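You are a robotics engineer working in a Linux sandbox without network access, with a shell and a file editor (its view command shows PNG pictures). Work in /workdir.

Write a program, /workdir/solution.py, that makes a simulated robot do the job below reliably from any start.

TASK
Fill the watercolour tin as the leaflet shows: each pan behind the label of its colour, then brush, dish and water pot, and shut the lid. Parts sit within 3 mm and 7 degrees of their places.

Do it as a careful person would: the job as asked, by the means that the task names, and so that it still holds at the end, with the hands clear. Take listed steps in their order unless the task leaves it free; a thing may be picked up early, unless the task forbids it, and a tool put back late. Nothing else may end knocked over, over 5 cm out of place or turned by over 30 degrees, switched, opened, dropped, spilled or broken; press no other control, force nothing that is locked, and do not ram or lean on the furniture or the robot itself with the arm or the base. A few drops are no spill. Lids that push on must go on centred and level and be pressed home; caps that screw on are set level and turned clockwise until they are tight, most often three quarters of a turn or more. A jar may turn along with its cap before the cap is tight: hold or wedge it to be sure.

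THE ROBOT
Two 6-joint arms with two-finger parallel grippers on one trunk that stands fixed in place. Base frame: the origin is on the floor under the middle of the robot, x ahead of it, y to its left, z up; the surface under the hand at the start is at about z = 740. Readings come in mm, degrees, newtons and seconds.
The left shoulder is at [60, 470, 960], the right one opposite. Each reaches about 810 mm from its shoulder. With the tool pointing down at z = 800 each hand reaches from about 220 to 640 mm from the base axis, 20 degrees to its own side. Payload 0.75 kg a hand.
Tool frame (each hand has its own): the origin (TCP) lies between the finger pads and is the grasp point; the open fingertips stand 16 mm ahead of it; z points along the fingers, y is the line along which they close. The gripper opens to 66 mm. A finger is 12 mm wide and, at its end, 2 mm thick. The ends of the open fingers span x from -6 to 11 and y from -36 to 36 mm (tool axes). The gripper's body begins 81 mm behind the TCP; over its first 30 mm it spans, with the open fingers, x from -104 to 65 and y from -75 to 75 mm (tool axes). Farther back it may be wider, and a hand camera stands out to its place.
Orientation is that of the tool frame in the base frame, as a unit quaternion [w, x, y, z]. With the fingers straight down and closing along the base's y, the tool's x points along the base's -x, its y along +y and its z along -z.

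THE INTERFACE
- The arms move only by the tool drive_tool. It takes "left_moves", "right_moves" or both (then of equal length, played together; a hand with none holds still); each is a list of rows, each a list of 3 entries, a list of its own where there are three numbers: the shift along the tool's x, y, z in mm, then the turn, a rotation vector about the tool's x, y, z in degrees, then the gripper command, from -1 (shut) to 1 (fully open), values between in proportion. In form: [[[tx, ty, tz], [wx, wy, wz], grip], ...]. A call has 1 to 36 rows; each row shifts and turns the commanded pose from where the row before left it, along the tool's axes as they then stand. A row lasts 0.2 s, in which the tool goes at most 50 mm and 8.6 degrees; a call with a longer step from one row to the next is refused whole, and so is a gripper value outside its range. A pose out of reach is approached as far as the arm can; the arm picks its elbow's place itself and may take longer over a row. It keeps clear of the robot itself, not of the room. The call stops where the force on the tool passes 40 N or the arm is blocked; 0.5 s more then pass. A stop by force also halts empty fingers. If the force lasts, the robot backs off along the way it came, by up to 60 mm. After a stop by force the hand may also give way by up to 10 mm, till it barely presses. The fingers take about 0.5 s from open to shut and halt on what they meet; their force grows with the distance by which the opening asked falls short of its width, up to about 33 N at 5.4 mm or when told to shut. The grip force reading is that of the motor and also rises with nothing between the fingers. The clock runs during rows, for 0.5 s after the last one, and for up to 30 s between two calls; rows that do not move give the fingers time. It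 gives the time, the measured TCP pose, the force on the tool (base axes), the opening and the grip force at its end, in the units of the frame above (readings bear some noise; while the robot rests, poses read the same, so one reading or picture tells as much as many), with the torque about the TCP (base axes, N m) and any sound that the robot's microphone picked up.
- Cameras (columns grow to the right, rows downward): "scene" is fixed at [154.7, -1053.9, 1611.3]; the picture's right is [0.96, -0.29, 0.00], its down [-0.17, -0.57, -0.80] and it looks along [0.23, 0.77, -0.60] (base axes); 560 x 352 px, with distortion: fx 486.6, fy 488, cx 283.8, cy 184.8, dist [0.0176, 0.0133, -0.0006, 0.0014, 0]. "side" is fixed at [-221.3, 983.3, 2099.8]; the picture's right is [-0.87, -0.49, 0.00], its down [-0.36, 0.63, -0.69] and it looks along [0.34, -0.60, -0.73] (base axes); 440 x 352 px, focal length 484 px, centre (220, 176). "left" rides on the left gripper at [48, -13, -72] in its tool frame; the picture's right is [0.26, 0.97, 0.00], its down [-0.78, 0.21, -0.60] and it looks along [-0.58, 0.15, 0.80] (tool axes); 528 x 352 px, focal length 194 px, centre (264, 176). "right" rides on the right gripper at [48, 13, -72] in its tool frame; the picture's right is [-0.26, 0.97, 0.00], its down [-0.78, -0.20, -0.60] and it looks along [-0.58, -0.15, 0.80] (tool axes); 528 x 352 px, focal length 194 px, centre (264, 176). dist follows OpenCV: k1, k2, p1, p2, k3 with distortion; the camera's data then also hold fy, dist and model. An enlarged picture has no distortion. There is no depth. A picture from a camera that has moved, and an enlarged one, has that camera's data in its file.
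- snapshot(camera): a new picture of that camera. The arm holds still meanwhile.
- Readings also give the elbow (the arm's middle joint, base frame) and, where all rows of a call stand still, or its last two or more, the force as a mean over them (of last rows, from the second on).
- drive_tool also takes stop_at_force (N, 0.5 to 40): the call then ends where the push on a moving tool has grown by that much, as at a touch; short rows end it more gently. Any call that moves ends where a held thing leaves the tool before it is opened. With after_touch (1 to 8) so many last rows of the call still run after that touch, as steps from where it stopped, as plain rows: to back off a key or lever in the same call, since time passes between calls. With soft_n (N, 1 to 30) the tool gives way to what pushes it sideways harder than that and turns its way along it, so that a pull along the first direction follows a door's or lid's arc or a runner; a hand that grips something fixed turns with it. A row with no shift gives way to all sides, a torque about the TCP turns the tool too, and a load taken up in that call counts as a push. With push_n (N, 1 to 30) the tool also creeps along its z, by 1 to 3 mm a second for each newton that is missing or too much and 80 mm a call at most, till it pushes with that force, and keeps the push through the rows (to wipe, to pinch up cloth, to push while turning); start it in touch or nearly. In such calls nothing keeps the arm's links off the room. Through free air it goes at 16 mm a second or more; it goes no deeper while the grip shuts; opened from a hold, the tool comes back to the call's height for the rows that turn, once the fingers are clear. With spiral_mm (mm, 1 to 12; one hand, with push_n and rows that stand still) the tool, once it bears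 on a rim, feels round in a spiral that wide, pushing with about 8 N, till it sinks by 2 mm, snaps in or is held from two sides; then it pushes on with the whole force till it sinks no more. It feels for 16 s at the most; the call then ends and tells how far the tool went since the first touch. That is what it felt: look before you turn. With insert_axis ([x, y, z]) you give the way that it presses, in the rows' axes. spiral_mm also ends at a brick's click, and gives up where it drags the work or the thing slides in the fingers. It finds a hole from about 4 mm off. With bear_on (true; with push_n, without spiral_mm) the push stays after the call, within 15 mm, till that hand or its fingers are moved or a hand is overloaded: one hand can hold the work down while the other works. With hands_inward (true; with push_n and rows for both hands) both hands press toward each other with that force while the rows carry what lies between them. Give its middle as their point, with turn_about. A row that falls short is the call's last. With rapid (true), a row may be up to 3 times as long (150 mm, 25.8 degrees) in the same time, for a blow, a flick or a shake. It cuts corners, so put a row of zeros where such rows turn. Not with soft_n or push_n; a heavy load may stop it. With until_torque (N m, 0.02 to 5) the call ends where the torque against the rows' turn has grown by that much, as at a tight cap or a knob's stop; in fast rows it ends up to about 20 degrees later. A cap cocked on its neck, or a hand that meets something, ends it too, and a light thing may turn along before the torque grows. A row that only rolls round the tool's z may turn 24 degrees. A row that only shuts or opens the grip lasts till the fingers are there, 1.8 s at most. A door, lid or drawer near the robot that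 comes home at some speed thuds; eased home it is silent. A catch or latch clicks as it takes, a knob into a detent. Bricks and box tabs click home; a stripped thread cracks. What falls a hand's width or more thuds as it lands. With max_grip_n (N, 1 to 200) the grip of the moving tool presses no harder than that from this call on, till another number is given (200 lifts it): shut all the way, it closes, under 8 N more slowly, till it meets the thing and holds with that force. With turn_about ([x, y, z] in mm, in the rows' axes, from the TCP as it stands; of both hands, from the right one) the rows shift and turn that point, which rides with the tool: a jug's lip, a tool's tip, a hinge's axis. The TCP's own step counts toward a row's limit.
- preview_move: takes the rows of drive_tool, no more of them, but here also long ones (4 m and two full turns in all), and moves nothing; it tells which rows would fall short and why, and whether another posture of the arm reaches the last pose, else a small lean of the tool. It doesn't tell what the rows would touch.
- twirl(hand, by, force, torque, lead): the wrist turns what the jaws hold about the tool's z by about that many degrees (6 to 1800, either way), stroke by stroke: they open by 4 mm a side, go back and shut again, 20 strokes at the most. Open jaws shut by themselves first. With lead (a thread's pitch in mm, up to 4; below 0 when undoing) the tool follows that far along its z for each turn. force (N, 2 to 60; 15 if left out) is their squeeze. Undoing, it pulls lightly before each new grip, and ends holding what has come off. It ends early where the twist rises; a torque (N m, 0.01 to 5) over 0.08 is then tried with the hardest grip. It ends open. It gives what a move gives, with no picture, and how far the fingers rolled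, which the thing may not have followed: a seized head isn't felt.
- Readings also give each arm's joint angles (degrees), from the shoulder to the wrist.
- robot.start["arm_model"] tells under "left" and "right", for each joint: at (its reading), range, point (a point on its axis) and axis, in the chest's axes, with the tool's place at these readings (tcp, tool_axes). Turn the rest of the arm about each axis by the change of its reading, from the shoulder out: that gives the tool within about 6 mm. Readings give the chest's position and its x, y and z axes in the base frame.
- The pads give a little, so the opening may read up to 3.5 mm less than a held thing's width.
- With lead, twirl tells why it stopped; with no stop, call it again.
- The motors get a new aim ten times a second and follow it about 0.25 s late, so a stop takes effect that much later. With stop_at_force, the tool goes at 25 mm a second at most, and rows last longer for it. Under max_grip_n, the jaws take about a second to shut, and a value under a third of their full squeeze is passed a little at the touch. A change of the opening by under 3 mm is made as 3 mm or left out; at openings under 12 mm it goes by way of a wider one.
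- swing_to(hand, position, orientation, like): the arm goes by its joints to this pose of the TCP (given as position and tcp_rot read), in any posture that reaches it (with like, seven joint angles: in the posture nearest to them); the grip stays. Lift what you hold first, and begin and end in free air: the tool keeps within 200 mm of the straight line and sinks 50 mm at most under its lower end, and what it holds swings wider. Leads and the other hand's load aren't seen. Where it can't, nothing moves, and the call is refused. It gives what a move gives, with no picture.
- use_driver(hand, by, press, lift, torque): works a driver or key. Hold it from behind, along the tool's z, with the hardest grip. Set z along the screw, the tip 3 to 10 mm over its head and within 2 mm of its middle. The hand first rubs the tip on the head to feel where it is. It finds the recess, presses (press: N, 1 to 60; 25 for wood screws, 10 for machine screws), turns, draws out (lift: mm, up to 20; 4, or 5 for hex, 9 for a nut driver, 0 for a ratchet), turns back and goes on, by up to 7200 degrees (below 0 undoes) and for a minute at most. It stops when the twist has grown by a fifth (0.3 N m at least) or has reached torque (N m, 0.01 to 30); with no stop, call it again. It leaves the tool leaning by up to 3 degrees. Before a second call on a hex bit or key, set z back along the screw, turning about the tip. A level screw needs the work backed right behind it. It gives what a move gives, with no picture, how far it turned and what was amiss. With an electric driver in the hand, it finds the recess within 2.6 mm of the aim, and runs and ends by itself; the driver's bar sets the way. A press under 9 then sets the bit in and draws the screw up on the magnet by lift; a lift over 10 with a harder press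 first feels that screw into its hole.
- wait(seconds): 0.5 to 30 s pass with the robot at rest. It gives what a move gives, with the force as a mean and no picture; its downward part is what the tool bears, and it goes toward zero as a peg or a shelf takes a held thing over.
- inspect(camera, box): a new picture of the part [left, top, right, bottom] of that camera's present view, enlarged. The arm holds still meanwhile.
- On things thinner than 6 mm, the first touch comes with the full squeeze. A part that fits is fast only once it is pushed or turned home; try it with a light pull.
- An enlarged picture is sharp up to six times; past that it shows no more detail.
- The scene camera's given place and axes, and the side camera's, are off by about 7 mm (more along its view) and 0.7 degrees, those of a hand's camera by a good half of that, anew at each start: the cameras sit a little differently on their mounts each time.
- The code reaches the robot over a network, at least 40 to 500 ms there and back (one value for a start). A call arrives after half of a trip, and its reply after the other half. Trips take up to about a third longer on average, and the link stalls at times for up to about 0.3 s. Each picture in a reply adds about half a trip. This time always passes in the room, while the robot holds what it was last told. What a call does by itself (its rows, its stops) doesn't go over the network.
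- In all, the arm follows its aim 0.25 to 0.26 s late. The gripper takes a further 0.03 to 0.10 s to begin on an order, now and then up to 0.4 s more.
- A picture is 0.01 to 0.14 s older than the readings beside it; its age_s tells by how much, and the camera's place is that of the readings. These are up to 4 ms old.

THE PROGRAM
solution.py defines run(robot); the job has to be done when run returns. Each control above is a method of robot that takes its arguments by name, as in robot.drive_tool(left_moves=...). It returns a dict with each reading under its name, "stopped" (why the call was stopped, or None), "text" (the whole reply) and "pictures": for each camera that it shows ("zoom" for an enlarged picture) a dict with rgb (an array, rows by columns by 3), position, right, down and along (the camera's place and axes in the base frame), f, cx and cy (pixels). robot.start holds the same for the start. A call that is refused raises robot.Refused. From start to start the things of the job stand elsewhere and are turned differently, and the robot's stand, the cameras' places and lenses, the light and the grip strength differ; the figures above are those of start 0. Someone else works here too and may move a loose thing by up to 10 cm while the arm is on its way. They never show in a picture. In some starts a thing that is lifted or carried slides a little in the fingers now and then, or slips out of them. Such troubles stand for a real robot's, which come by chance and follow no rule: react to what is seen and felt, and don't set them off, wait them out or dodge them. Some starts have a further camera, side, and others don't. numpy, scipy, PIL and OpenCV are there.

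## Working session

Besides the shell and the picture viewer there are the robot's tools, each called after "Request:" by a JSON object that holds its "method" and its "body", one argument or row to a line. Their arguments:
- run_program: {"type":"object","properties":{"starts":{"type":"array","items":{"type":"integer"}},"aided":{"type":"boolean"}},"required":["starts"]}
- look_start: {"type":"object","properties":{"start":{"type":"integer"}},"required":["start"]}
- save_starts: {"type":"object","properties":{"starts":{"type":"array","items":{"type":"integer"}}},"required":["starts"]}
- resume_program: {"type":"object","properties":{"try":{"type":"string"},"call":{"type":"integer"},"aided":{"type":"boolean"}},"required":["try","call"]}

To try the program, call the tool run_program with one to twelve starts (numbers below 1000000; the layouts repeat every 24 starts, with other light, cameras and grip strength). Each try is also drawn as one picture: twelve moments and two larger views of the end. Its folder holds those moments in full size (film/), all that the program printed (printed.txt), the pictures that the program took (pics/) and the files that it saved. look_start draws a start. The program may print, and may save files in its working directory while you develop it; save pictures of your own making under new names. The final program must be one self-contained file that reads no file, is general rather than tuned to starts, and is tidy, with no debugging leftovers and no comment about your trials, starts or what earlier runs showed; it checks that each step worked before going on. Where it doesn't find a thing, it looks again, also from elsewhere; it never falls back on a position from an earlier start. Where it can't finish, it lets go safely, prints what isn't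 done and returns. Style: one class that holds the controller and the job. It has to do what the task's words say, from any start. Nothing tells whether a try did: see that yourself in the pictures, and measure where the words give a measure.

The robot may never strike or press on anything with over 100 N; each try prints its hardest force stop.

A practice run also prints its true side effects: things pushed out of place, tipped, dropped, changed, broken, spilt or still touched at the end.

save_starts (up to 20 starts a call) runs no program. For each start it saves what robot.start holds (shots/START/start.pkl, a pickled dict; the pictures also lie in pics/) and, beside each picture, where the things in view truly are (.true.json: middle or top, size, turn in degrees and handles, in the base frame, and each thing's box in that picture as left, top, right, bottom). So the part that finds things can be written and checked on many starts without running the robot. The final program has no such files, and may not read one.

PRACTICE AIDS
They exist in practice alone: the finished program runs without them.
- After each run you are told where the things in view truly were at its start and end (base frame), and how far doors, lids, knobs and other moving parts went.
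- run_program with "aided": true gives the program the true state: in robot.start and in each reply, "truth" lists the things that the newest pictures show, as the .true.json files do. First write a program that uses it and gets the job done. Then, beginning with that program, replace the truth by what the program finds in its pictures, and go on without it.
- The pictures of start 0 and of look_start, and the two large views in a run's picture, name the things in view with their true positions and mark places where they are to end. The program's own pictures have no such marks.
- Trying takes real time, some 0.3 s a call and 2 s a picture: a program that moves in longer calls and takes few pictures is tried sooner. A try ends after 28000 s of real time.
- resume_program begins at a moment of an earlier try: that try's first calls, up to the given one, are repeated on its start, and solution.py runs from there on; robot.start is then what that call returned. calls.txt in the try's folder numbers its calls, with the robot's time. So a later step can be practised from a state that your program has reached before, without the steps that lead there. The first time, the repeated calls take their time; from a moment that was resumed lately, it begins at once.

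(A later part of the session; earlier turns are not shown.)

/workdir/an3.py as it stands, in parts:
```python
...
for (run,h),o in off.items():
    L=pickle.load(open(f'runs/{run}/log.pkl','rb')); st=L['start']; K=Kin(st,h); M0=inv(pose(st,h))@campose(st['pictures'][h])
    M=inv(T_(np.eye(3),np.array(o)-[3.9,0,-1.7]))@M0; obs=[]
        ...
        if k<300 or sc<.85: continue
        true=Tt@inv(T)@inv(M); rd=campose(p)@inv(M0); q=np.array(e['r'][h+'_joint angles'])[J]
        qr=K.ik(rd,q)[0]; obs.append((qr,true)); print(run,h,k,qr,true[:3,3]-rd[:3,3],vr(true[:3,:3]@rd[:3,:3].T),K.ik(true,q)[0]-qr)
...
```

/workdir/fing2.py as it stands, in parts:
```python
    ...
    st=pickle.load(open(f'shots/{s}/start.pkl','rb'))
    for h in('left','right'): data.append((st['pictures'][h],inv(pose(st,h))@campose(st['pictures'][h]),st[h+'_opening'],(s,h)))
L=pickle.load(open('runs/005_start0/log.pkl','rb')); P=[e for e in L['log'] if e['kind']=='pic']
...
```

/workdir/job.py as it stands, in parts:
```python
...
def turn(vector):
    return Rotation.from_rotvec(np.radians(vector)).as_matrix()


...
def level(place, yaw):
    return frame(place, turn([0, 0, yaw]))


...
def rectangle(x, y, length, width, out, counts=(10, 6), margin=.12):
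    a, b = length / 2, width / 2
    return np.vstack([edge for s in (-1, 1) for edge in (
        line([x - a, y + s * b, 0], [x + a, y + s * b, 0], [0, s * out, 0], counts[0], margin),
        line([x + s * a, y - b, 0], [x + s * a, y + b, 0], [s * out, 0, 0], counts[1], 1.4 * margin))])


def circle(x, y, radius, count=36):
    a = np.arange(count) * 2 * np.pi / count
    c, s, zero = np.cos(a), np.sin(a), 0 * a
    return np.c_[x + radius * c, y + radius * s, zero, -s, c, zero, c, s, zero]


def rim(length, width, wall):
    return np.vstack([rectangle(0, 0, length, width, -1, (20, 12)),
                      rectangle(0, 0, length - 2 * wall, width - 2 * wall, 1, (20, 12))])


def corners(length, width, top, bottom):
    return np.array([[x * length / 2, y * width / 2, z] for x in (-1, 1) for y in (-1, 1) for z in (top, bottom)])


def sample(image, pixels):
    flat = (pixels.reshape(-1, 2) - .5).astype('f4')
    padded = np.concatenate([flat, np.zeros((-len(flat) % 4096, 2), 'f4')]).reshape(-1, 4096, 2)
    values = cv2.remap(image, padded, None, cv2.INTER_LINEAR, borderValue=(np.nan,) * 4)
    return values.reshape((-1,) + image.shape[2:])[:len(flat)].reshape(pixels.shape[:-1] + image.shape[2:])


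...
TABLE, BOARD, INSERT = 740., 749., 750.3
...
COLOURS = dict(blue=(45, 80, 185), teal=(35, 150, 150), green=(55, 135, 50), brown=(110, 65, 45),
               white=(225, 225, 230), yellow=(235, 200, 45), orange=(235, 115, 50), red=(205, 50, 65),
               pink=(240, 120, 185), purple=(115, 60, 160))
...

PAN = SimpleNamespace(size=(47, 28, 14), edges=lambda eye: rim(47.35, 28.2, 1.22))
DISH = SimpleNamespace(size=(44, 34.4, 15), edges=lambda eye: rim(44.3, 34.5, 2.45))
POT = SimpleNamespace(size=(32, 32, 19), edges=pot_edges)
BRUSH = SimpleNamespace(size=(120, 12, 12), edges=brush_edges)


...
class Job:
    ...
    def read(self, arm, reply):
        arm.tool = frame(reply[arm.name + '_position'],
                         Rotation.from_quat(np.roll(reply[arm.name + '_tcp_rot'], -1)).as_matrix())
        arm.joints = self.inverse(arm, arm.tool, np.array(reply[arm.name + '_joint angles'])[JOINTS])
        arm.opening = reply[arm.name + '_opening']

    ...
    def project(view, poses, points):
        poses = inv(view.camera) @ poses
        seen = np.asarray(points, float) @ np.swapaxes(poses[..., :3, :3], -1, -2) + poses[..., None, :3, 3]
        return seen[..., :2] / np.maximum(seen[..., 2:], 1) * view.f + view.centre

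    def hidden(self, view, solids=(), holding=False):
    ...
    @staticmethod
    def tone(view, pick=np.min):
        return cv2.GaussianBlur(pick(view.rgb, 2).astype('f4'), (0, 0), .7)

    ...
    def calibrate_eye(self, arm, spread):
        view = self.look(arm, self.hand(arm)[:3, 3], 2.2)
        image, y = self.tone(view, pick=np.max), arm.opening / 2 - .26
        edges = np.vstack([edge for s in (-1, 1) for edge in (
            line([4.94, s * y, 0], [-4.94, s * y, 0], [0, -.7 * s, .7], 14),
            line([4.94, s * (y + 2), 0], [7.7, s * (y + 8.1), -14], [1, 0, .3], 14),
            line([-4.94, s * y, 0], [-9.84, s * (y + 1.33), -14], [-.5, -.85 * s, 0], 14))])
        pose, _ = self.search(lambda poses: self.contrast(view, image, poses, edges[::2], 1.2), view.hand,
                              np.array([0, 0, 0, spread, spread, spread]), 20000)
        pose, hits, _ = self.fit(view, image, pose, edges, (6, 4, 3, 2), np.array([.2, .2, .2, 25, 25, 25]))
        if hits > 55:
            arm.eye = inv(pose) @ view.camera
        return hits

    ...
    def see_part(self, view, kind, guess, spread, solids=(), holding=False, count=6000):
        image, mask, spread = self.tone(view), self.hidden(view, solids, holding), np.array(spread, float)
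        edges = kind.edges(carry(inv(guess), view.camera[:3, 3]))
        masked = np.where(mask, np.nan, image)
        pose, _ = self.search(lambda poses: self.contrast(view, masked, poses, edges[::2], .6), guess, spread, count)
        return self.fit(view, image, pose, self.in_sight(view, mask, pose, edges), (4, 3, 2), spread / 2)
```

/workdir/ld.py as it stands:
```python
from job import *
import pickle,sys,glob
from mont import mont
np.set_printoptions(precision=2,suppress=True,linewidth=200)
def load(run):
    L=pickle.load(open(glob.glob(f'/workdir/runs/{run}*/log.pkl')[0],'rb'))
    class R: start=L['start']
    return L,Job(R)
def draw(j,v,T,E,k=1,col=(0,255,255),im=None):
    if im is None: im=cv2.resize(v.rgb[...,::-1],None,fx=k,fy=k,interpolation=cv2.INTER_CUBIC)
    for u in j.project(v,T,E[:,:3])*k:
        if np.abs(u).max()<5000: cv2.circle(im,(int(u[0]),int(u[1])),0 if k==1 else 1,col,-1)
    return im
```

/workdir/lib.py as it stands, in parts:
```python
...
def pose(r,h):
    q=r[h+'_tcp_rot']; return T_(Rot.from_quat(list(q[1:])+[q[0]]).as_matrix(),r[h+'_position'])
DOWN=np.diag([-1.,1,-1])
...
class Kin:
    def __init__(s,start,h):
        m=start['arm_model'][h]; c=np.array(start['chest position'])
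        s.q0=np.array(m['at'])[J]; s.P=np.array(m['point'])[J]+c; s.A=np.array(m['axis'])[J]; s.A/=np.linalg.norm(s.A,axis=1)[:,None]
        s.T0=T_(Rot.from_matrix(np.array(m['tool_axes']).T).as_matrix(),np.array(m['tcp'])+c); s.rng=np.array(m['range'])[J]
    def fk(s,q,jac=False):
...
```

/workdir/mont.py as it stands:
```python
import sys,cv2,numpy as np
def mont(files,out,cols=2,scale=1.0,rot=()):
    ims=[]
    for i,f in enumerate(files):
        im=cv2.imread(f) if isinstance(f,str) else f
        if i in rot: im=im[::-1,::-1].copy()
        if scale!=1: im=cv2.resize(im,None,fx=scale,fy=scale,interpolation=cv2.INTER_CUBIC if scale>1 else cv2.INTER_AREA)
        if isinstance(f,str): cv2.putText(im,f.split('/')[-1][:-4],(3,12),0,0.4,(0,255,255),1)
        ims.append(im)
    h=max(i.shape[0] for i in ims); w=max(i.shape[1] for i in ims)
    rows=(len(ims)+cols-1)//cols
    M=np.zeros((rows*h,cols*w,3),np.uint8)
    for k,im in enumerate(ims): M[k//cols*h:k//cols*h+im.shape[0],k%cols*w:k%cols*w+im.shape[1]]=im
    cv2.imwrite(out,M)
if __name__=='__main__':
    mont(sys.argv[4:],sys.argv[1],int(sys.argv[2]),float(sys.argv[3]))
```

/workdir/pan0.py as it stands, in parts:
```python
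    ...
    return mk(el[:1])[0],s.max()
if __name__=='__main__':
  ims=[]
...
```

View /workdir/pics/m.png

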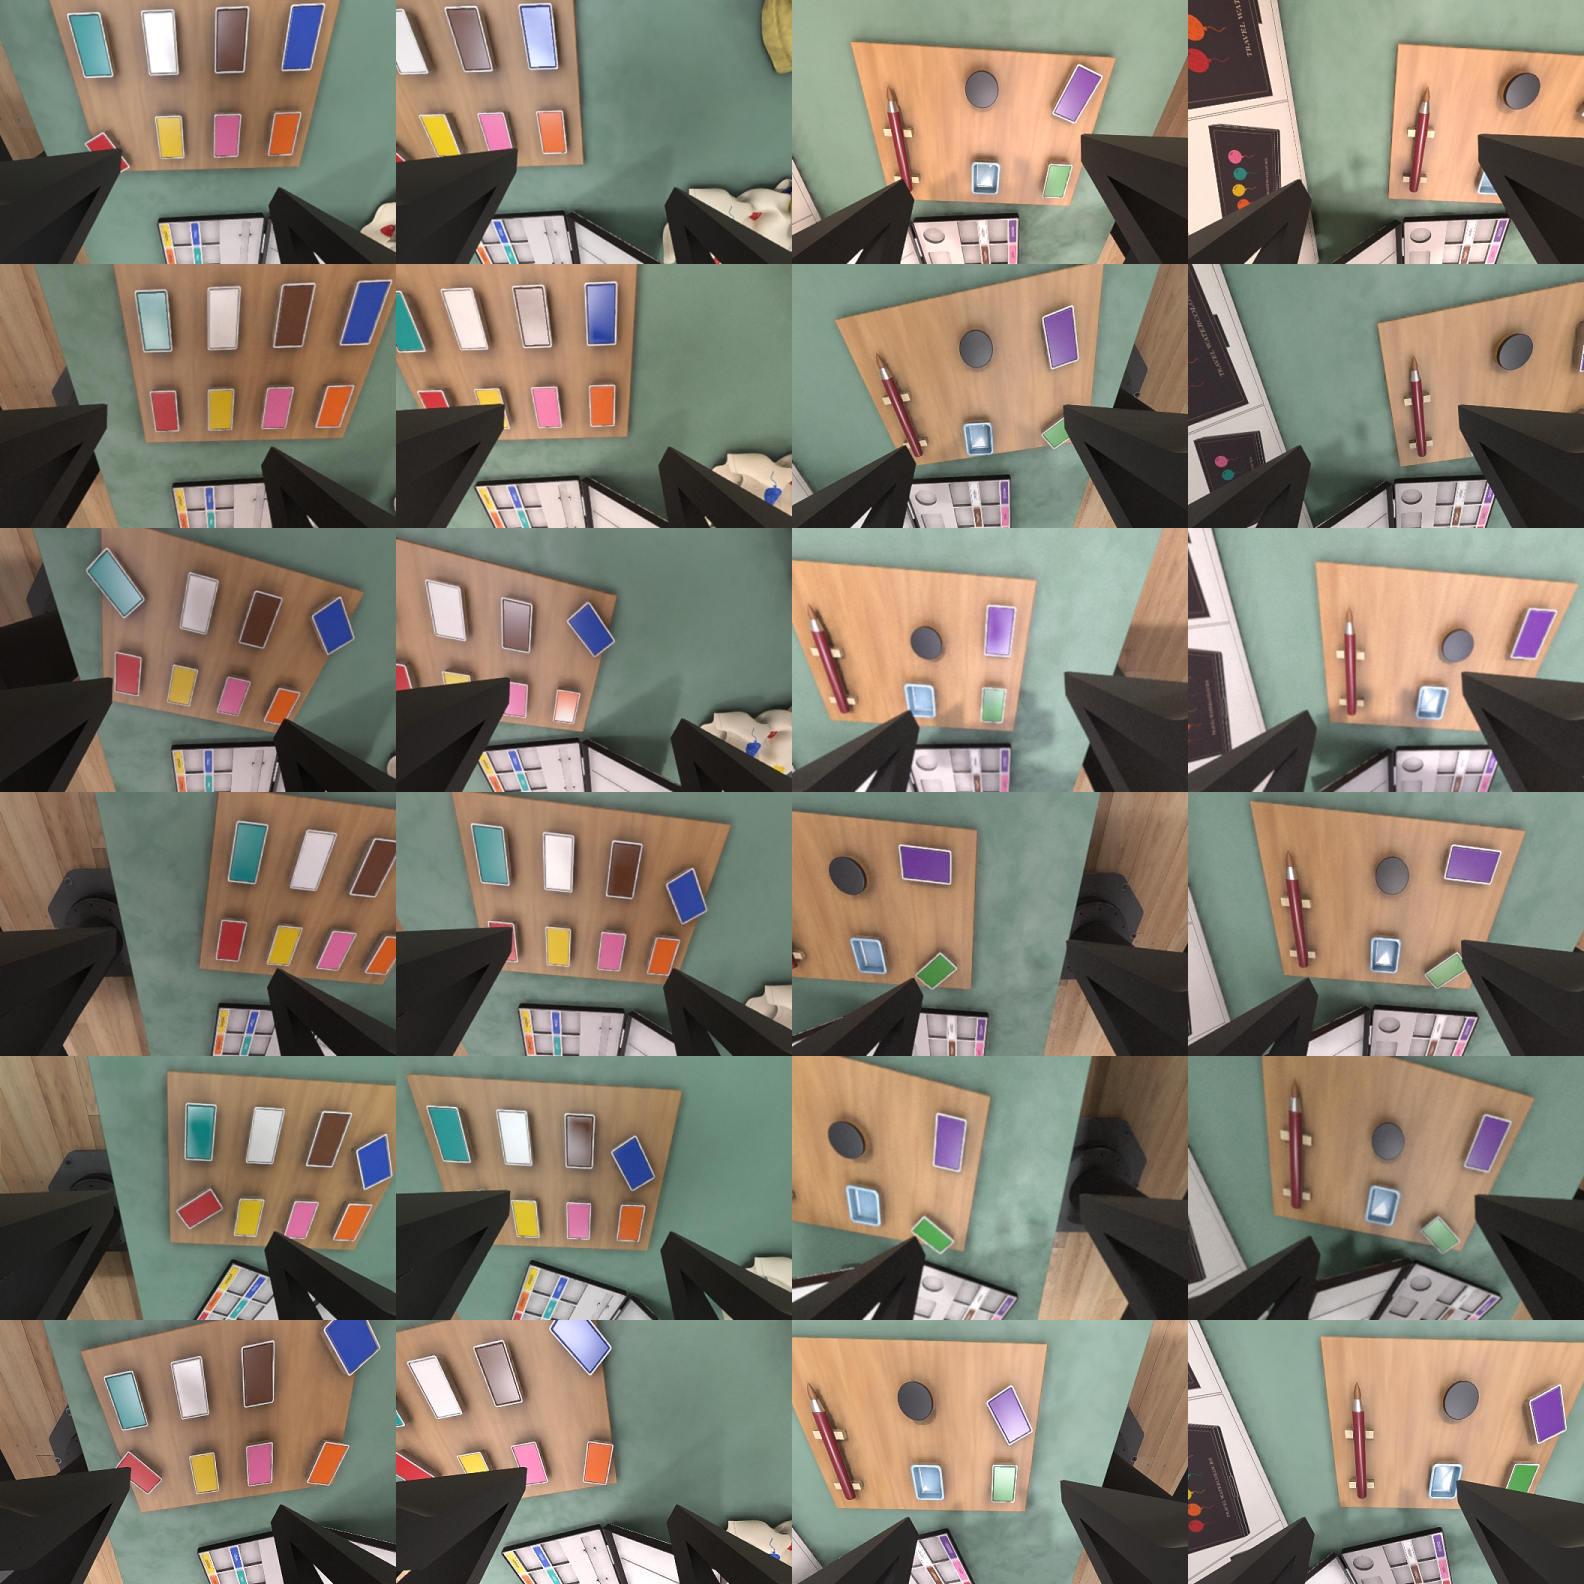

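```bash
cd /workdir; python - <<'E'
import re
s=open('job.py').read()
s=s.replace('''PAN = SimpleNamespace(size=(47, 28, 14), edges=lambda eye: rim(47.35, 28.2, 1.22))
DISH = SimpleNamespace(size=(44, 34.4, 15), edges=lambda eye: rim(44.3, 34.5, 2.45))
POT = SimpleNamespace(size=(32, 32, 19), edges=pot_edges)
BRUSH = SimpleNamespace(size=(120, 12, 12), edges=brush_edges)
''','''PAN = SimpleNamespace(size=(47, 28, 14), edges=lambda eye: rim(47.35, 28.2, 1.22), tone=lambda rgb: rgb.min(2),
                      period=180, top=BOARD + 14)
DISH = SimpleNamespace(size=(44, 34.4, 15), edges=lambda eye: rectangle(0, 0, 44.3, 34.5, -1, (28, 20), .15),
                       tone=lambda rgb: (rgb @ [-.7, 0, 1] + 60).clip(0), period=180, top=BOARD + 15)
POT = SimpleNamespace(size=(32, 32, 19), edges=pot_edges, tone=lambda rgb: rgb.max(2), period=1, top=BOARD + 19)
BRUSH = SimpleNamespace(size=(120, 12, 12), edges=brush_edges, tone=lambda rgb: rgb[..., 1], period=360, top=BOARD + 17)
''')
s=s.replace('''    def tone(view, pick=np.min):
        return cv2.GaussianBlur(pick(view.rgb, 2).astype('f4'), (0, 0), .7)''','''    def tone(view, kind=PAN):
        return cv2.GaussianBlur(kind.tone(view.rgb).astype('f4'), (0, 0), .7)''')
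s=s.replace("self.tone(view, pick=np.max)","self.tone(view, POT)").replace("image, mask, spread = self.tone(view), self","image, mask, spread = self.tone(view, kind), self")
s+='''
    def candidates(self, view, kind, mask, middle, top, count):
        steps = np.arange(-280, 281) * .8
        grid = np.stack([*np.meshgrid(middle[0] + steps, middle[1] + steps), np.full((561, 561), top)], -1)
        image = np.where(mask, np.nan, np.log(self.tone(view, kind) + 10))
        slopes = np.nan_to_num(np.gradient(sample(image, self.project(view, np.eye(4), grid))))
        slopes /= np.hypot(norm(slopes, axis=0), .06)
        best, yaws = np.zeros(grid.shape[:2]), np.zeros(grid.shape[:2])
        for yaw in range(0, kind.period, 3):
            edges, spin = kind.edges(np.array([0, 0, 300.])), turn([0, 0, yaw])
            half = int(kind.size[0] * .8)
            columns, rows = (edges[:, :3] @ spin.T / .8 + half).round().astype(int).T[:2]
            kernels = np.zeros((2, 2 * half + 1, 2 * half + 1), 'f4')
            np.add.at(kernels, (slice(None), rows, columns), (edges[:, 6:] @ spin.T).T[1::-1] / len(edges))
            score = sum(cv2.filter2D(slope, -1, kernel) for slope, kernel in zip(slopes, kernels))
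            yaws[score > best], best = yaw, np.maximum(best, score)
        for _ in range(count):
            row, column = np.unravel_index(best.argmax(), best.shape)
            yield level(grid[row, column], yaws[row, column]), best[row, column]
            cv2.circle(best, (int(column), int(row)), 30, 0, -1)
'''
open('job.py','w').write(s)
E
cat > det.py <<'E'
from ld import *
import time
K=dict(brush=BRUSH,dish=DISH,pot=POT)
out=[]
for s in (1,2,4,7,12,16):
    L=pickle.load(open(f'runs/018_start{s}/log.pkl','rb'))
    class R: start=L['start']
    j=Job(R); TR=L['views'][-1].truth
    for v in L['views']:
        if v.tag!='survey': continue
        tv=[w for w in L['views'] if w.arm==v.arm and w.tag=='tin'][1]
        white=np.nanmedian(sample(tv.rgb.astype('f4'),j.project(tv,v.tin,np.array([[x,y,0] for x in range(-120,121,20) for y in (20,30)]))),0)
        mask=j.hidden(v,[(v.tin,corners(270,166,5,-10))]); d=v.camera[:3,:3]@[0,-.5,1]; mid=v.camera[:3,3]+d*(760-v.camera[2,3])/d[2]
        for kn,kind in (('pan',PAN),*K.items()):
            t0=time.time(); o=[]
            for P,sc in j.candidates(v,kind,mask,mid,kind.top,9 if kind is PAN else 2):
                n=min(TR,key=lambda n:norm(P[:2,3]-TR[n]['centre'][:2])+1000*(n in('tin','lid','board'))); dd=norm(P[:2,3]-TR[n]['centre'][:2])
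                ok=dd<22 and K.get(n,PAN) is kind
                if sc<.12: continue
                p,h,sh=j.see_part(v,kind,P,[.01,.01,2*(kind is not POT)+.01,1.5,1.5,3],count=500)
                o.append(f"{n if ok else '#'}:{sc:.2f}/{h}/{sh:.2f}")
                pts=np.array([[x,y,-1] for x in np.linspace(-17,17,9) for y in np.linspace(-8,8,5)]) if kind is not BRUSH else np.array([[x,y,-1] for x in np.linspace(-50,30,15) for y in (-2,0,2)])
                c=sample(v.rgb.astype('f4'),j.project(v,p,pts*(.6 if kind in(POT,DISH) else 1)))
                out.append((s,v.arm,kn,n if ok else '#',sc,h,sh,c,white,p[2,3]))
            print(s,v.arm[0],kn,' '.join(o))
print(time.time()-t0)
pickle.dump(out,open('dev/det.pkl','wb'))
E
time python det.py
```

```text
1 l pan blue:0.96/127/0.99 teal:0.91/128/1.00 brown:0.91/128/1.00 yellow:0.90/127/0.99 orange:0.85/102/0.80 pink:0.84/128/1.00 red:0.45/48/0.74 #:0.34/52/0.45 brown:0.34/56/0.54
1 l brush #:0.40/50/0.40 #:0.40/48/0.48
1 l dish #:0.77/77/0.80 #:0.71/67/0.70
1 l pot #:0.34/45/0.47 #:0.26/34/0.62
1 l pan blue:0.94/124/1.00 orange:0.91/117/0.91 brown:0.88/128/1.00 yellow:0.67/52/0.57 pink:0.64/95/1.00 #:0.33/41/0.32 #:0.32/51/0.40 blue:0.31/54/0.47 #:0.31/26/0.25
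1 l brush #:0.76/95/0.77 #:0.73/96/0.77
1 l dish #:0.70/66/0.69 #:0.64/66/0.69
1 l pot #:0.40/51/0.53 #:0.39/51/0.53
1 r pan purple:0.95/128/1.00 green:0.77/126/0.98 #:0.35/39/0.30 #:0.35/32/0.25 #:0.33/61/0.48 #:0.33/33/0.26 #:0.32/42/0.33 #:0.30/42/0.33 #:0.29/57/0.45
1 r brush #:0.77/97/0.92 brush:0.73/95/0.90
1 r dish dish:0.97/96/1.00 #:0.73/85/0.89
1 r pot pot:0.90/96/1.00 #:0.37/54/0.56
1 r pan #:0.35/34/0.27 #:0.33/28/0.22 #:0.31/49/0.38 #:0.30/24/0.19 #:0.30/38/0.30 #:0.30/24/0.19 #:0.30/63/0.50 #:0.28/55/0.43 #:0.28/54/0.42
1 r brush brush:0.92/111/0.90 #:0.90/111/0.90
1 r dish #:0.58/38/0.40 #:0.45/50/0.52
1 r pot pot:0.93/96/1.00 #:0.44/31/0.32
2 l pan blue:0.91/92/0.72 brown:0.88/128/1.00 yellow:0.86/98/0.77 pink:0.86/104/0.81 orange:0.81/87/0.68 red:0.79/118/0.92 teal:0.77/128/1.00 #:0.32/26/0.20 #:0.32/40/0.31
2 l brush #:0.50/84/0.77 #:0.48/85/0.77
2 l dish #:0.85/75/0.78 #:0.70/71/0.74
2 l pot #:0.35/43/0.45 #:0.35/41/0.43
2 l pan blue:0.95/128/1.00 orange:0.92/105/0.82 brown:0.88/128/1.00 pink:0.80/122/0.95 teal:0.46/44/0.69 yellow:0.41/52/0.76 #:0.33/52/0.41 #:0.32/55/0.43 #:0.32/27/0.21
2 l brush #:0.85/98/0.79 #:0.83/84/0.68
2 l dish #:0.72/69/0.72 #:0.72/71/0.74
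2 l pot #:0.38/33/0.34 #:0.32/38/0.40
2 r pan purple:0.82/128/1.00 green:0.46/71/1.00 #:0.37/55/0.43 #:0.32/39/0.30 #:0.31/48/0.38 #:0.31/43/0.34 #:0.30/39/0.30 #:0.30/35/0.27 #:0.30/41/0.32
2 r brush brush:0.92/115/0.93 #:0.91/118/0.95
2 r dish dish:0.96/96/1.00 #:0.69/69/0.72
2 r pot pot:0.94/96/1.00 #:0.37/33/0.34
2 r pan #:0.32/29/0.23 #:0.31/63/0.49 #:0.31/48/0.56 #:0.30/46/0.72 #:0.30/57/0.45 #:0.29/51/0.57 #:0.29/34/0.27 #:0.29/54/0.42 #:0.28/33/0.26
2 r brush brush:0.91/108/0.87 #:0.89/114/0.92
2 r dish #:0.45/22/0.23 #:0.37/38/0.40
2 r pot pot:0.94/96/1.00 #:0.42/47/0.49
4 l pan blue:0.89/116/0.91 brown:0.85/116/0.91 teal:0.82/128/1.00 red:0.78/116/0.91 pink:0.74/114/0.89 orange:0.74/61/0.51 yellow:0.73/115/0.90 #:0.31/44/0.34 #:0.30/42/0.33
4 l brush #:0.50/79/0.64 #:0.49/77/0.62
4 l dish #:0.75/86/0.90 #:0.66/66/0.69
4 l pot #:0.37/46/0.48 #:0.35/30/0.31
4 l pan blue:0.83/120/0.94 brown:0.81/128/1.00 orange:0.54/106/0.83 pink:0.43/75/0.91 #:0.31/47/0.37 #:0.30/40/0.31 #:0.28/60/0.47 #:0.27/42/0.33 #:0.26/54/0.42
4 l brush #:0.79/97/0.78 #:0.77/83/0.67
4 l dish #:0.71/68/0.71 #:0.68/67/0.70
4 l pot #:0.44/39/0.41 #:0.36/36/0.38
4 r pan purple:0.66/117/0.91 green:0.61/85/0.66 #:0.32/34/0.27 #:0.31/46/0.36 #:0.29/28/0.22 #:0.29/35/0.27 #:0.28/25/0.21 purple:0.27/31/0.24 #:0.25/49/0.38
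4 r brush brush:0.84/122/0.98 #:0.82/118/0.95
4 r dish dish:0.92/92/1.00 #:0.67/74/0.77
4 r pot pot:0.94/96/1.00 #:0.40/36/0.38
4 r pan purple:0.82/70/0.55 #:0.35/61/0.48 #:0.31/28/0.22 #:0.31/31/0.24 #:0.30/41/0.32 #:0.30/55/0.44 #:0.30/42/0.33 #:0.28/23/0.18 purple:0.27/22/0.17
4 r brush brush:0.94/120/0.97 #:0.94/117/0.94
4 r dish dish:0.94/96/1.00 #:0.67/67/0.70
4 r pot pot:0.86/96/1.00 #:0.42/31/0.32
7 l pan teal:0.87/128/1.00 red:0.82/89/0.70 brown:0.77/78/0.70 pink:0.77/82/0.64 yellow:0.77/82/0.64 orange:0.44/44/0.54 #:0.32/54/0.42 #:0.32/45/0.35 #:0.31/31/0.24
7 l brush #:0.57/76/0.67 #:0.54/74/0.65
7 l dish #:0.73/68/0.71 #:0.70/80/0.83
7 l pot #:0.44/32/0.33 #:0.38/30/0.47
7 l pan brown:0.94/128/1.00 blue:0.92/108/0.84 teal:0.83/128/1.00 pink:0.83/126/0.98 yellow:0.80/123/0.96 orange:0.77/74/0.58 red:0.46/70/0.95 #:0.31/39/0.30 #:0.31/54/0.42
7 l brush #:0.65/54/0.60 #:0.62/50/0.53
7 l dish #:0.74/80/0.83 #:0.69/66/0.69
7 l pot #:0.39/39/0.41 #:0.38/23/0.24
7 r pan purple:0.97/127/0.99 green:0.77/65/0.51 #:0.35/53/0.41 #:0.31/41/0.32 #:0.30/47/0.37 #:0.29/20/0.16 #:0.29/59/0.46 #:0.28/28/0.22 #:0.28/31/0.24
7 r brush #:0.64/83/0.80 #:0.61/87/0.79
7 r dish dish:0.97/96/1.00 #:0.73/67/0.70
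7 r pot pot:0.96/96/1.00 #:0.42/45/0.47
7 r pan purple:0.92/128/1.00 green:0.67/94/0.84 #:0.35/64/0.50 #:0.33/36/0.28 #:0.33/49/0.38 #:0.31/41/0.32 #:0.29/48/0.38 #:0.28/30/0.23 #:0.27/66/0.52
7 r brush brush:0.90/114/0.92 #:0.88/117/0.94
7 r dish dish:0.97/96/1.00 #:0.74/69/0.72
7 r pot pot:0.92/96/1.00 #:0.38/47/0.49
12 l pan red:0.90/86/0.67 teal:0.88/128/1.00 yellow:0.86/77/0.60 blue:0.86/104/0.81 brown:0.86/111/0.87 orange:0.80/77/0.60 pink:0.61/103/0.88 #:0.32/32/0.25 #:0.32/52/0.41
12 l brush #:0.66/95/0.77 #:0.65/102/0.82
12 l dish #:0.74/84/0.88 #:0.69/70/0.73
12 l pot #:0.39/30/0.52 #:0.37/36/0.52
12 l pan brown:0.92/128/1.00 blue:0.87/118/0.92 teal:0.87/128/1.00 orange:0.80/87/0.68 pink:0.78/126/0.98 yellow:0.77/80/0.62 #:0.32/40/0.31 #:0.32/58/0.45 #:0.32/47/0.37
12 l brush #:0.41/49/0.40 #:0.40/47/0.38
12 l dish #:0.73/67/0.70 #:0.72/67/0.70
12 l pot #:0.35/27/0.28 #:0.34/41/0.43
12 r pan purple:0.87/89/0.70 green:0.77/64/0.50 #:0.33/50/0.39 purple:0.31/39/0.30 #:0.29/29/0.23 #:0.27/50/0.39 #:0.26/29/0.23 #:0.25/39/0.30 #:0.24/19/0.15
12 r brush #:0.42/50/0.58 #:0.42/49/0.58
12 r dish dish:0.97/96/1.00 #:0.66/67/0.70
12 r pot pot:0.96/96/1.00 #:0.45/45/0.47
12 r pan purple:0.84/85/0.66 green:0.59/84/0.66 #:0.33/60/0.47 #:0.31/26/0.20 #:0.31/44/0.34 #:0.30/23/0.18 purple:0.29/20/0.16 #:0.28/28/0.22 #:0.27/27/0.21
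12 r brush brush:0.94/113/0.91 #:0.92/110/0.89
12 r dish dish:0.95/96/1.00 #:0.64/68/0.71
12 r pot pot:0.83/96/1.00 #:0.46/52/0.54
16 l pan brown:0.91/128/1.00 teal:0.88/128/1.00 orange:0.84/109/0.85 pink:0.81/128/1.00 red:0.81/109/1.00 yellow:0.79/128/1.00 blue:0.66/85/0.98 white:0.40/102/0.80 #:0.32/40/0.31
16 l brush #:0.39/46/0.37 #:0.38/48/0.56
16 l dish #:0.68/67/0.70 #:0.68/73/0.76
16 l pot #:0.36/32/0.33 #:0.33/39/0.41
16 l pan brown:0.83/128/1.00 orange:0.79/128/1.00 pink:0.69/106/1.00 blue:0.60/86/1.00 white:0.39/101/0.79 #:0.32/40/0.31 #:0.30/43/0.34 #:0.30/47/0.37 #:0.29/48/0.38
16 l brush #:0.81/99/0.80 #:0.74/85/0.69
16 l dish #:0.77/68/0.71 #:0.71/66/0.69
16 l pot #:0.41/43/0.45 #:0.29/40/0.68
16 r pan green:0.84/126/0.98 purple:0.79/128/1.00 #:0.45/43/0.34 #:0.36/40/0.31 #:0.34/29/0.23 #:0.32/33/0.26 #:0.31/40/0.31 #:0.30/38/0.30 #:0.29/27/0.23
16 r brush brush:0.85/117/0.94 #:0.78/83/0.67
16 r dish dish:0.98/96/1.00 #:0.72/74/0.77
16 r pot pot:0.97/96/1.00 #:0.34/32/0.33
16 r pan purple:0.80/119/0.93 green:0.43/54/0.92 #:0.42/67/0.52 #:0.39/65/0.51 #:0.38/54/0.42 #:0.37/65/0.51 #:0.36/47/0.37 #:0.36/39/0.30 #:0.33/32/0.25
16 r brush #:0.95/114/0.92 brush:0.90/116/0.94
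16 r dish dish:0.79/79/1.00 #:0.74/84/0.88
16 r pot pot:0.88/96/1.00 #:0.37/46/0.48
0.11423230171203613
real	2m32.479s
user	2m21.596s
sys	0m0.685s
```

```bash
cd /workdir; python - <<'E'
from ld import *
out=pickle.load(open('dev/det.pkl','rb'))
def lin(c): return (np.asarray(c)/255)**2.2
for name in list(COLOURS)+['brush','dish','pot']:
    o=[]
    for s,arm,kn,n,sc,h,sh,c,white,z in out:
        if n!=name or sc<.38: continue
        c=c[np.isfinite(c).all(1)]; c=np.median(c[np.argsort(c.sum(1))[:len(c)//2]],0)
        o.append(str((c/white*200).astype(int).tolist()).replace(' ',''))
    print(name,' '.join(o))
print({(o[0],o[1]):o[8].astype(int).tolist() for o in out})
print([(o[0],np.nanmedian(o[7],0).astype(int).tolist()) for o in out if o[2]=='brush' and o[3]=='#' and o[4]>.6])
L,j=load('017')
v=L['views'][7]; xs=np.arange(30,64,1.); r=np.interp(xs,[36,47,60],[4.6,3,1]); 
print(np.c_[xs,sample(v.rgb.astype('f4'),j.project(v,v.fit,np.c_[xs,0*xs,r-6]))].astype(int).tolist())
E
```

```text
blue [56,83,179] [183,203,257] [48,77,171] [78,102,189] [41,70,161] [50,77,170] [54,81,179] [51,86,193] [42,71,161] [47,73,163] [157,173,228]
teal [91,172,175] [148,198,200] [42,164,161] [114,174,179] [51,145,142] [102,190,187] [23,136,133] [51,165,163] [112,170,172]
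green [156,230,172] [57,59,55] [146,217,160] [92,182,88] [172,236,170] [87,176,86] [125,175,133] [191,251,203] [90,191,88]
brown [106,81,72] [139,118,116] [96,65,49] [207,201,200] [81,52,37] [144,125,123] [106,70,51] [101,63,40] [109,74,55] [131,111,104] [90,65,53] [162,150,150]
white [188,190,191] [232,237,237]
yellow [223,196,68] [237,212,39] [192,167,35] [48,47,43] [195,174,67] [219,190,36] [252,224,75] [214,188,37] [241,215,48] [193,170,54]
orange [199,95,37] [235,129,79] [211,100,36] [226,113,55] [198,94,34] [248,194,173] [224,105,37] [229,109,40] [238,114,37] [212,102,37] [201,96,37] [217,113,63]
red [45,46,43] [176,71,74] [177,76,84] [174,51,54] [47,45,42] [177,60,64] [181,83,88]
pink [195,100,143] [239,138,190] [198,101,146] [246,147,194] [188,100,143] [238,151,199] [227,118,169] [233,124,175] [235,124,175] [230,130,176] [184,95,136] [233,145,190]
purple [161,120,217] [143,105,191] [175,133,235] [157,96,219] [134,81,192] [162,116,218] [137,100,187] [116,82,161] [197,175,247] [138,82,197]
brush [151,62,70] [148,66,76] [133,56,63] [125,54,62] [165,79,80] [164,68,79] [149,62,72] [111,45,51] [151,63,68] [148,59,70]
dish [192,232,255] [177,216,241] [192,244,272] [245,280,290] [163,204,232] [206,245,271] [152,193,223] [163,195,216] [182,232,261] [235,268,278]
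pot [115,122,130] [102,107,115] [98,103,108] [91,97,100] [97,104,110] [139,149,161] [78,81,83] [127,130,132] [69,73,77] [87,92,97] [85,88,93] [125,131,137]
{(1, 'left'): [201, 192, 192], (1, 'right'): [201, 176, 170], (2, 'left'): [200, 181, 177], (2, 'right'): [186, 174, 173], (4, 'left'): [193, 175, 176], (4, 'right'): [183, 167, 173], (7, 'left'): [178, 165, 168], (7, 'right'): [160, 148, 150], (12, 'left'): [183, 180, 181], (12, 'right'): [198, 189, 187], (16, 'left'): [217, 203, 204], (16, 'right'): [185, 173, 176]}
[(1, [32, 30, 28]), (1, [32, 29, 27]), (1, [157, 65, 71]), (1, [153, 72, 77]), (2, [37, 29, 25]), (2, [36, 30, 26]), (2, [131, 62, 69]), (2, [123, 58, 64]), (4, [29, 24, 22]), (4, [28, 24, 22]), (4, [157, 69, 81]), (4, [163, 79, 92]), (7, [31, 26, 24]), (7, [48, 41, 42]), (7, [74, 55, 41]), (7, [66, 50, 39]), (7, [128, 59, 66]), (12, [65, 52, 38]), (12, [69, 55, 41]), (12, [121, 62, 68]), (16, [31, 28, 26]), (16, [31, 28, 26]), (16, [117, 45, 50]), (16, [150, 78, 88])]
[[30, 58, 21, 26], [31, 57, 25, 28], [32, 58, 30, 34], [33, 61, 31, 35], [34, 61, 30, 34], [35, 65, 31, 34], [36, 109, 100, 101], [37, 95, 90, 91], [38, 87, 83, 82], [39, 86, 81, 81], [40, 89, 83, 82], [41, 74, 72, 70], [42, 80, 77, 74], [43, 93, 88, 86], [44, 94, 89, 89], [45, 100, 93, 93], [46, 69, 56, 48], [47, 71, 46, 29], [48, 75, 48, 32], [49, 80, 53, 36], [50, 77, 52, 39], [51, 81, 54, 40], [52, 83, 55, 40], [53, -9223372036854775808, -9223372036854775808, -9223372036854775808], [54, -9223372036854775808, -9223372036854775808, -9223372036854775808], [55, -9223372036854775808, -9223372036854775808, -9223372036854775808], [56, -9223372036854775808, -9223372036854775808, -9223372036854775808], [57, -9223372036854775808, -9223372036854775808, -9223372036854775808], [58, -9223372036854775808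, -9223372036854775808, -9223372036854775808], [59, -9223372036854775808, -9223372036854775808, -9223372036854775808], [60, -9223372036854775808, -9223372036854775808, -9223372036854775808], [61, -9223372036854775808, -9223372036854775808, -9223372036854775808], [62, -9223372036854775808, -9223372036854775808, -9223372036854775808], [63, -9223372036854775808, -9223372036854775808, -9223372036854775808]]<stdin>:15: RuntimeWarning: invalid value encountered in cast
```

```bash
cd /workdir; cp job.py dev/job_v0.py; cat > job.py <<'E'
"""Fills the watercolour tin with its ten pans, brush, dish and water pot, and shuts the lid.

Poses are 4 x 4 matrices in mm and degrees. A hand's frame lies between its fingertips, a part's in the middle
of its top, and the tin's in the middle of its insert, with x along the rows and y toward the hinge.
An edge model is an array of rows: a point, the edge's direction there, and the direction to its brighter side.
"""
from itertools import product
from types import SimpleNamespace

import cv2
import numpy as np
from numpy.linalg import inv, norm
from scipy.optimize import least_squares, linear_sum_assignment
from scipy.spatial.transform import Rotation


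def turn(vector):
    return Rotation.from_rotvec(np.radians(vector)).as_matrix()


def turn_of(matrix):
    return np.degrees(Rotation.from_matrix(matrix[:3, :3]).as_rotvec())


def frame(place=(0, 0, 0), rotation=None):
    pose = np.eye(4)
    pose[:3, 3] = place
    if rotation is not None:
        pose[:3, :3] = rotation
    return pose


def level(place, yaw):
    return frame(place, turn([0, 0, yaw]))


def yaw_of(pose):
    return np.degrees(np.arctan2(pose[1, 0], pose[0, 0]))


def tilt_of(pose):
    return np.degrees(np.arccos(min(abs(pose[2, 2]), 1)))


def raised(pose, height):
    return frame([0, 0, height]) @ pose


def carry(pose, points):
    return np.asarray(points, float) @ pose[:3, :3].T + pose[:3, 3]


def gap(a, b):
    return norm(a[:3, 3] - b[:3, 3]), norm(turn_of(inv(a) @ b))


def blend(a, b, share):
    return frame(a[:3, 3] + share * (b[:3, 3] - a[:3, 3]), a[:3, :3] @ turn(share * turn_of(inv(a) @ b)))


def between(a, b, step, angle=8.):
    count = int(max(np.array(gap(a, b)) / [step, angle])) + 1
    return [blend(a, b, (k + 1) / count) for k in range(count)]


def pointing_down(yaw, lean=0, roll=0):
    """A hand's rotation; it leans toward the side of its camera and rolls toward a finger."""
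    return turn([0, 0, yaw]) @ turn([roll, 0, 0]) @ np.diag([-1., 1, -1]) @ turn([0, -lean, 0])


def lattice(xs, ys, zs):
    return np.array(list(product(xs, ys, zs)), float)


def corners(length, width, height):
    return lattice((-length / 2, length / 2), (-width / 2, width / 2), (0, -height))


def distance_to_box(points, pose, size):
    beyond = np.abs(carry(inv(pose), points) + [0, 0, size[2] / 2]) - np.array(size) / 2
    return (norm(beyond.clip(0), axis=1) + beyond.max(1).clip(None, 0)).min()


def line(a, b, bright, count, margin=.1):
    a, b = np.array(a, float), np.array(b, float)
    points = a + np.linspace(margin, 1 - margin, count)[:, None] * (b - a)
    return np.hstack([points, np.tile(np.r_[(b - a) / norm(b - a), bright], (count, 1))])


def rectangle(x, y, length, width, out, counts=(10, 6), margin=.12):
    a, b = length / 2, width / 2
    return np.vstack([edge for s in (-1, 1) for edge in (
        line([x - a, y + s * b, 0], [x + a, y + s * b, 0], [0, s * out, 0], counts[0], margin),
        line([x + s * a, y - b, 0], [x + s * a, y + b, 0], [s * out, 0, 0], counts[1], 1.4 * margin))])


def circle(x, y, radius, count=36):
    a = np.arange(count) * 2 * np.pi / count
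    c, s, zero = np.cos(a), np.sin(a), 0 * a
    return np.c_[x + radius * c, y + radius * s, zero, -s, c, zero, c, s, zero]


def pot_edges(eye):
    edges = circle(0, 0, 16, 96)
    edges[edges[:, 6:8] @ eye[:2] > 16, 2] = -5
    return edges


def brush_edges(eye):
    around = np.arctan2(eye[1], eye[2] + 6)
    edges = []
    for s in (-1, 1):
        out = np.array([0, s * np.cos(around), -s * np.sin(around)])
        edges.append(line(5.2 * out + [-60, 0, -6], 5.7 * out + [36, 0, -6], out, 40, .04))
    for x, radius, bright, count in ((35.7, 4.6, 1, 14), (45.7, 3.2, -1, 24), (-59.5, 4.8, -1, 14)):
        a = around + np.linspace(-.9, .9, count)
        c, s, zero = np.cos(a), np.sin(a), 0 * a
        edges.append(np.c_[zero + x, radius * s, radius * c - 6, zero, c, -s, zero + bright, zero, zero])
    return np.vstack(edges)


def sample(image, pixels):
    flat = (pixels.reshape(-1, 2) - .5).astype('f4')
    padded = np.concatenate([flat, np.zeros((-len(flat) % 4096, 2), 'f4')]).reshape(-1, 4096, 2)
    values = cv2.remap(image, padded, None, cv2.INTER_LINEAR, borderValue=(np.nan,) * 4)
    return values.reshape((-1,) + image.shape[2:])[:len(flat)].reshape(pixels.shape[:-1] + image.shape[2:])


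def chroma(rgb):
    log = np.log(np.asarray(rgb, 'f4') + 15)
    return np.stack([log[..., 0] - log[..., 1], log[..., 2] - (log[..., 0] + log[..., 1]) / 2], -1)


def colour_misfit(seen, paint):
    """How badly a paint explains a seen colour, allowing for the strength of the light and for glare."""
    light, glare = np.meshgrid(np.geomspace(.45, 2, 15), np.linspace(0, 1, 40) ** 2)
    shown = 255 * (light[..., None] * (np.array(paint) / 255) ** 2.2 + glare[..., None]) ** (1 / 2.2)
    return (norm(shown - seen, axis=2) + 14 * glare + 8 * np.abs(np.log(light))).min()


TABLE, BOARD, INSERT, TRAVEL = 740., 749., 750.3, 790.
REACH = 585.
TIPS = frame([3.9, 0, 14.4])
JOINTS = [0, 1, 3, 4, 5, 6]
FINGER = np.array([[x, y, -z] for z, y, back, front in (
    (0, 0, -5, 5), (0, 2, -5, 5), (7, 5, -7, 6), (14, 8, -10, 8), (25, 13, -15, 10), (45, 23, -24, 14))
    for x in (back, 0, front)], float)
BODY = np.vstack([lattice((-32, 0, 32), range(-75, 76, 15), (-95, -125)),
                  lattice(range(-104, -32, 15), range(-40, 41, 20), (-95, -125)),
                  lattice((35, 50, 65), range(-30, 31, 15), (-80, -110))])

COLOURS = dict(blue=(45, 75, 170), teal=(35, 150, 148), green=(70, 165, 65), brown=(100, 65, 45),
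               white=(210, 212, 214), yellow=(222, 196, 40), orange=(218, 104, 37), red=(185, 52, 56),
               pink=(225, 118, 168), purple=(122, 72, 178))
WELLS = {name: ((i % 5 - 2) * 50.9, (-1.8, -46.8)[i // 5]) for i, name in enumerate(COLOURS)}
SLOTS = dict(WELLS, brush=(-60.1, 51.8), dish=(42.1, 51.8), pot=(99.2, 51.8))
TIN_EDGES = np.vstack([rectangle(x, y, 48.2, 29.2, 1) for x, y in WELLS.values()]
                      + [rectangle(x, y - 22.57, 45.7, 10.87, 1, (10, 2), .2)
                         for name, (x, y) in WELLS.items() if name != 'white']
                      + [rectangle(*SLOTS['brush'], 122.6, 12.9, 1, (20, 3), .15),
                         rectangle(*SLOTS['dish'], 45.2, 35.3, 1, margin=.2), circle(*SLOTS['pot'], 16.5)])
TIN_PAINT = np.array(
    [[x + dx, y - 22.57 + dy, 0, *COLOURS[name]] for name, (x, y) in WELLS.items()
     for dx in (-19, -14, 14, 19) for dy in (-3, 3)]
    + [[x + dx, y + dy, 0, 200, 200, 200] for x, y in WELLS.values()
       for dx, dy in ((-14, -15.5), (14, -15.5), (25.4, -22.5), (25.4, 0))]
    + [[x, y, 0, 200, 200, 200] for x in range(-120, 121, 20) for y in (20, 30, 72)], float)
TIN_WALLS = ([(frame([0, y, 3.7]), (264, 3, 14)) for y in (-78, 78)]
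             + [(frame([x, 0, 3.7]), (3, 159, 14)) for x in (-130.5, 130.5)])
HINGE = (0, 79, 3.7)
LID_OPEN, LID_SIZE = 135, (264, 166, 17.5)
RIM = rectangle(0, 0, 47.35, 28.2, -1, (20, 12)), rectangle(0, 0, 44.9, 25.75, 1, (20, 12))
HALF_TURNS = [level((0, 0, 0), yaw) for yaw in (0, 180)]
QUARTER_TURNS = [level((0, 0, 0), yaw) for yaw in (0, 180, 90, 270)]
ALL_TURNS = [level((0, 0, 0), yaw) for yaw in range(0, 360, 30)]
ROLLS = [frame([0, 0, -6], turn([roll, 0, 0])) @ frame([0, 0, 6]) for roll in (0, 10, -10, 20, -20, 30, -30)]

# top: usual height when loose; seat: height of the top over the insert when home; grip: where the fingertips go;
# sides: the ways it can be taken; alike: the turns that leave it looking the same; patch: where its colour shows.
PAN = SimpleNamespace(
    size=(47, 28, 14), top=BOARD + 12, seat=7.7, grip=(0, 0, -7.5), sides=QUARTER_TURNS, alike=HALF_TURNS, period=180,
    edges=lambda eye: np.vstack(RIM), tone=lambda rgb: rgb.min(2), patch=lattice(range(-16, 17, 4), (-8, 0, 8), (-1,)))
PALE_PAN = SimpleNamespace(**dict(vars(PAN), edges=lambda eye: RIM[0]))
DISH = SimpleNamespace(
    size=(44, 34.4, 15), top=BOARD + 13, seat=8.7, grip=(0, 0, -7.5), sides=QUARTER_TURNS, alike=HALF_TURNS,
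    period=180, edges=lambda eye: rectangle(0, 0, 44.3, 34.5, -1, (28, 20), .15),
    tone=lambda rgb: (rgb @ [-.7, 0, 1] + 60).clip(0), patch=lattice(range(-18, 19, 4), (-13, 0, 13), (0,)))
POT = SimpleNamespace(
    size=(32, 32, 19), top=BOARD + 17, seat=12.7, grip=(0, 0, -8), sides=ALL_TURNS, alike=ALL_TURNS, period=1,
    edges=pot_edges, tone=lambda rgb: rgb.max(2), patch=lattice(range(-9, 10, 3), (-9, 0, 9), (0,)))
BRUSH = SimpleNamespace(
    size=(120, 12, 12), top=BOARD + 16, seat=7.5, grip=(-3, 0, -8.5), alike=ROLLS, period=360, edges=brush_edges,
    sides=[roll @ side for roll in ROLLS[:5] for side in HALF_TURNS],
    tone=lambda rgb: 150 * (rgb[..., 1] + 8.) / (rgb[..., 0] + 8.), patch=lattice(range(-50, 31, 8), (-2, 0, 2), (-1,)))
PARTS = ([(name, PAN, paint) for name, paint in COLOURS.items()]
         + [('brush', BRUSH, (135, 52, 60)), ('dish', DISH, (130, 170, 205)), ('pot', POT, (70, 73, 77))])


class Trouble(Exception):
    """A step did not work out."""


class Job:
    def __init__(self, robot):
        self.robot = robot
        self.random = np.random.default_rng(0)
        self.arms = [self.make_arm(name, side) for name, side in (('left', 1), ('right', -1))]
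        self.arm = None
        self.tin = level([450, -30, INSERT], -90)
        self.surveyed = self.mat = None
        self.shut = False
        self.parts = [SimpleNamespace(name=name, kind=kind, paint=paint, slot=frame([*SLOTS[name], kind.seat]),
                                      pose=None, colour=None, last=None, seated=False, relays=0)
                      for name, kind, paint in PARTS]

    # Kinematics

    def make_arm(self, name, side):
        start = self.robot.start
        model, chest = start['arm_model'][name], np.array(start['chest position'])
        axes = np.array(model['axis'])[JOINTS]
        arm = SimpleNamespace(
            name=name, side=side, axes=axes / norm(axes, axis=1)[:, None],
            points=np.array(model['point'])[JOINTS] + chest, zero=np.array(model['at'])[JOINTS],
            limits=np.array(model['range'])[JOINTS],
            home=frame(model['tcp'] + chest, Rotation.from_matrix(np.array(model['tool_axes']).T).as_matrix()),
            offset=np.zeros(6), white=np.full(3, 200.), grip=1., part=None, hold=None, parked=False,
            lag=np.array([[.1, 1., .85, .12, .2, .2], [-.1, -.3, -.15, -.12, -.2, -.2]]))
        self.read(arm, start)
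        picture = start['pictures'][name]
        axes = Rotation.from_matrix(np.c_[picture['right'], picture['down'], picture['along']]).as_matrix()
        arm.eye = inv(arm.tool @ TIPS) @ frame(picture['position'], axes)
        return arm

    @staticmethod
    def forward(arm, joints):
        pose, columns = np.eye(4), []
        for axis, point, spin in zip(arm.axes, arm.points, turn(arm.axes * (joints - arm.zero)[:, None])):
            columns.append((pose[:3, :3] @ axis, carry(pose, point)))
            pose = pose @ frame(point - spin @ point, spin)
        pose = pose @ arm.home
        axes, points = np.array(columns).transpose(1, 0, 2)
        return pose, np.vstack([np.radians(np.cross(axes, pose[:3, 3] - points)).T, axes.T])

    def inverse(self, arm, tool, joints):
        for _ in range(40):
            pose, jacobian = self.forward(arm, joints)
            error = np.r_[tool[:3, 3] - pose[:3, 3], turn_of(tool @ inv(pose))]
            if norm(error) < .003:
                return joints
            step = np.linalg.solve(jacobian.T @ jacobian + 1e-3 * np.eye(6), jacobian.T @ error)
            joints = joints + step * min(1, 20 / np.abs(step).max())
        raise Trouble('a pose is out of reach')

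    def hand(self, arm, joints=None):
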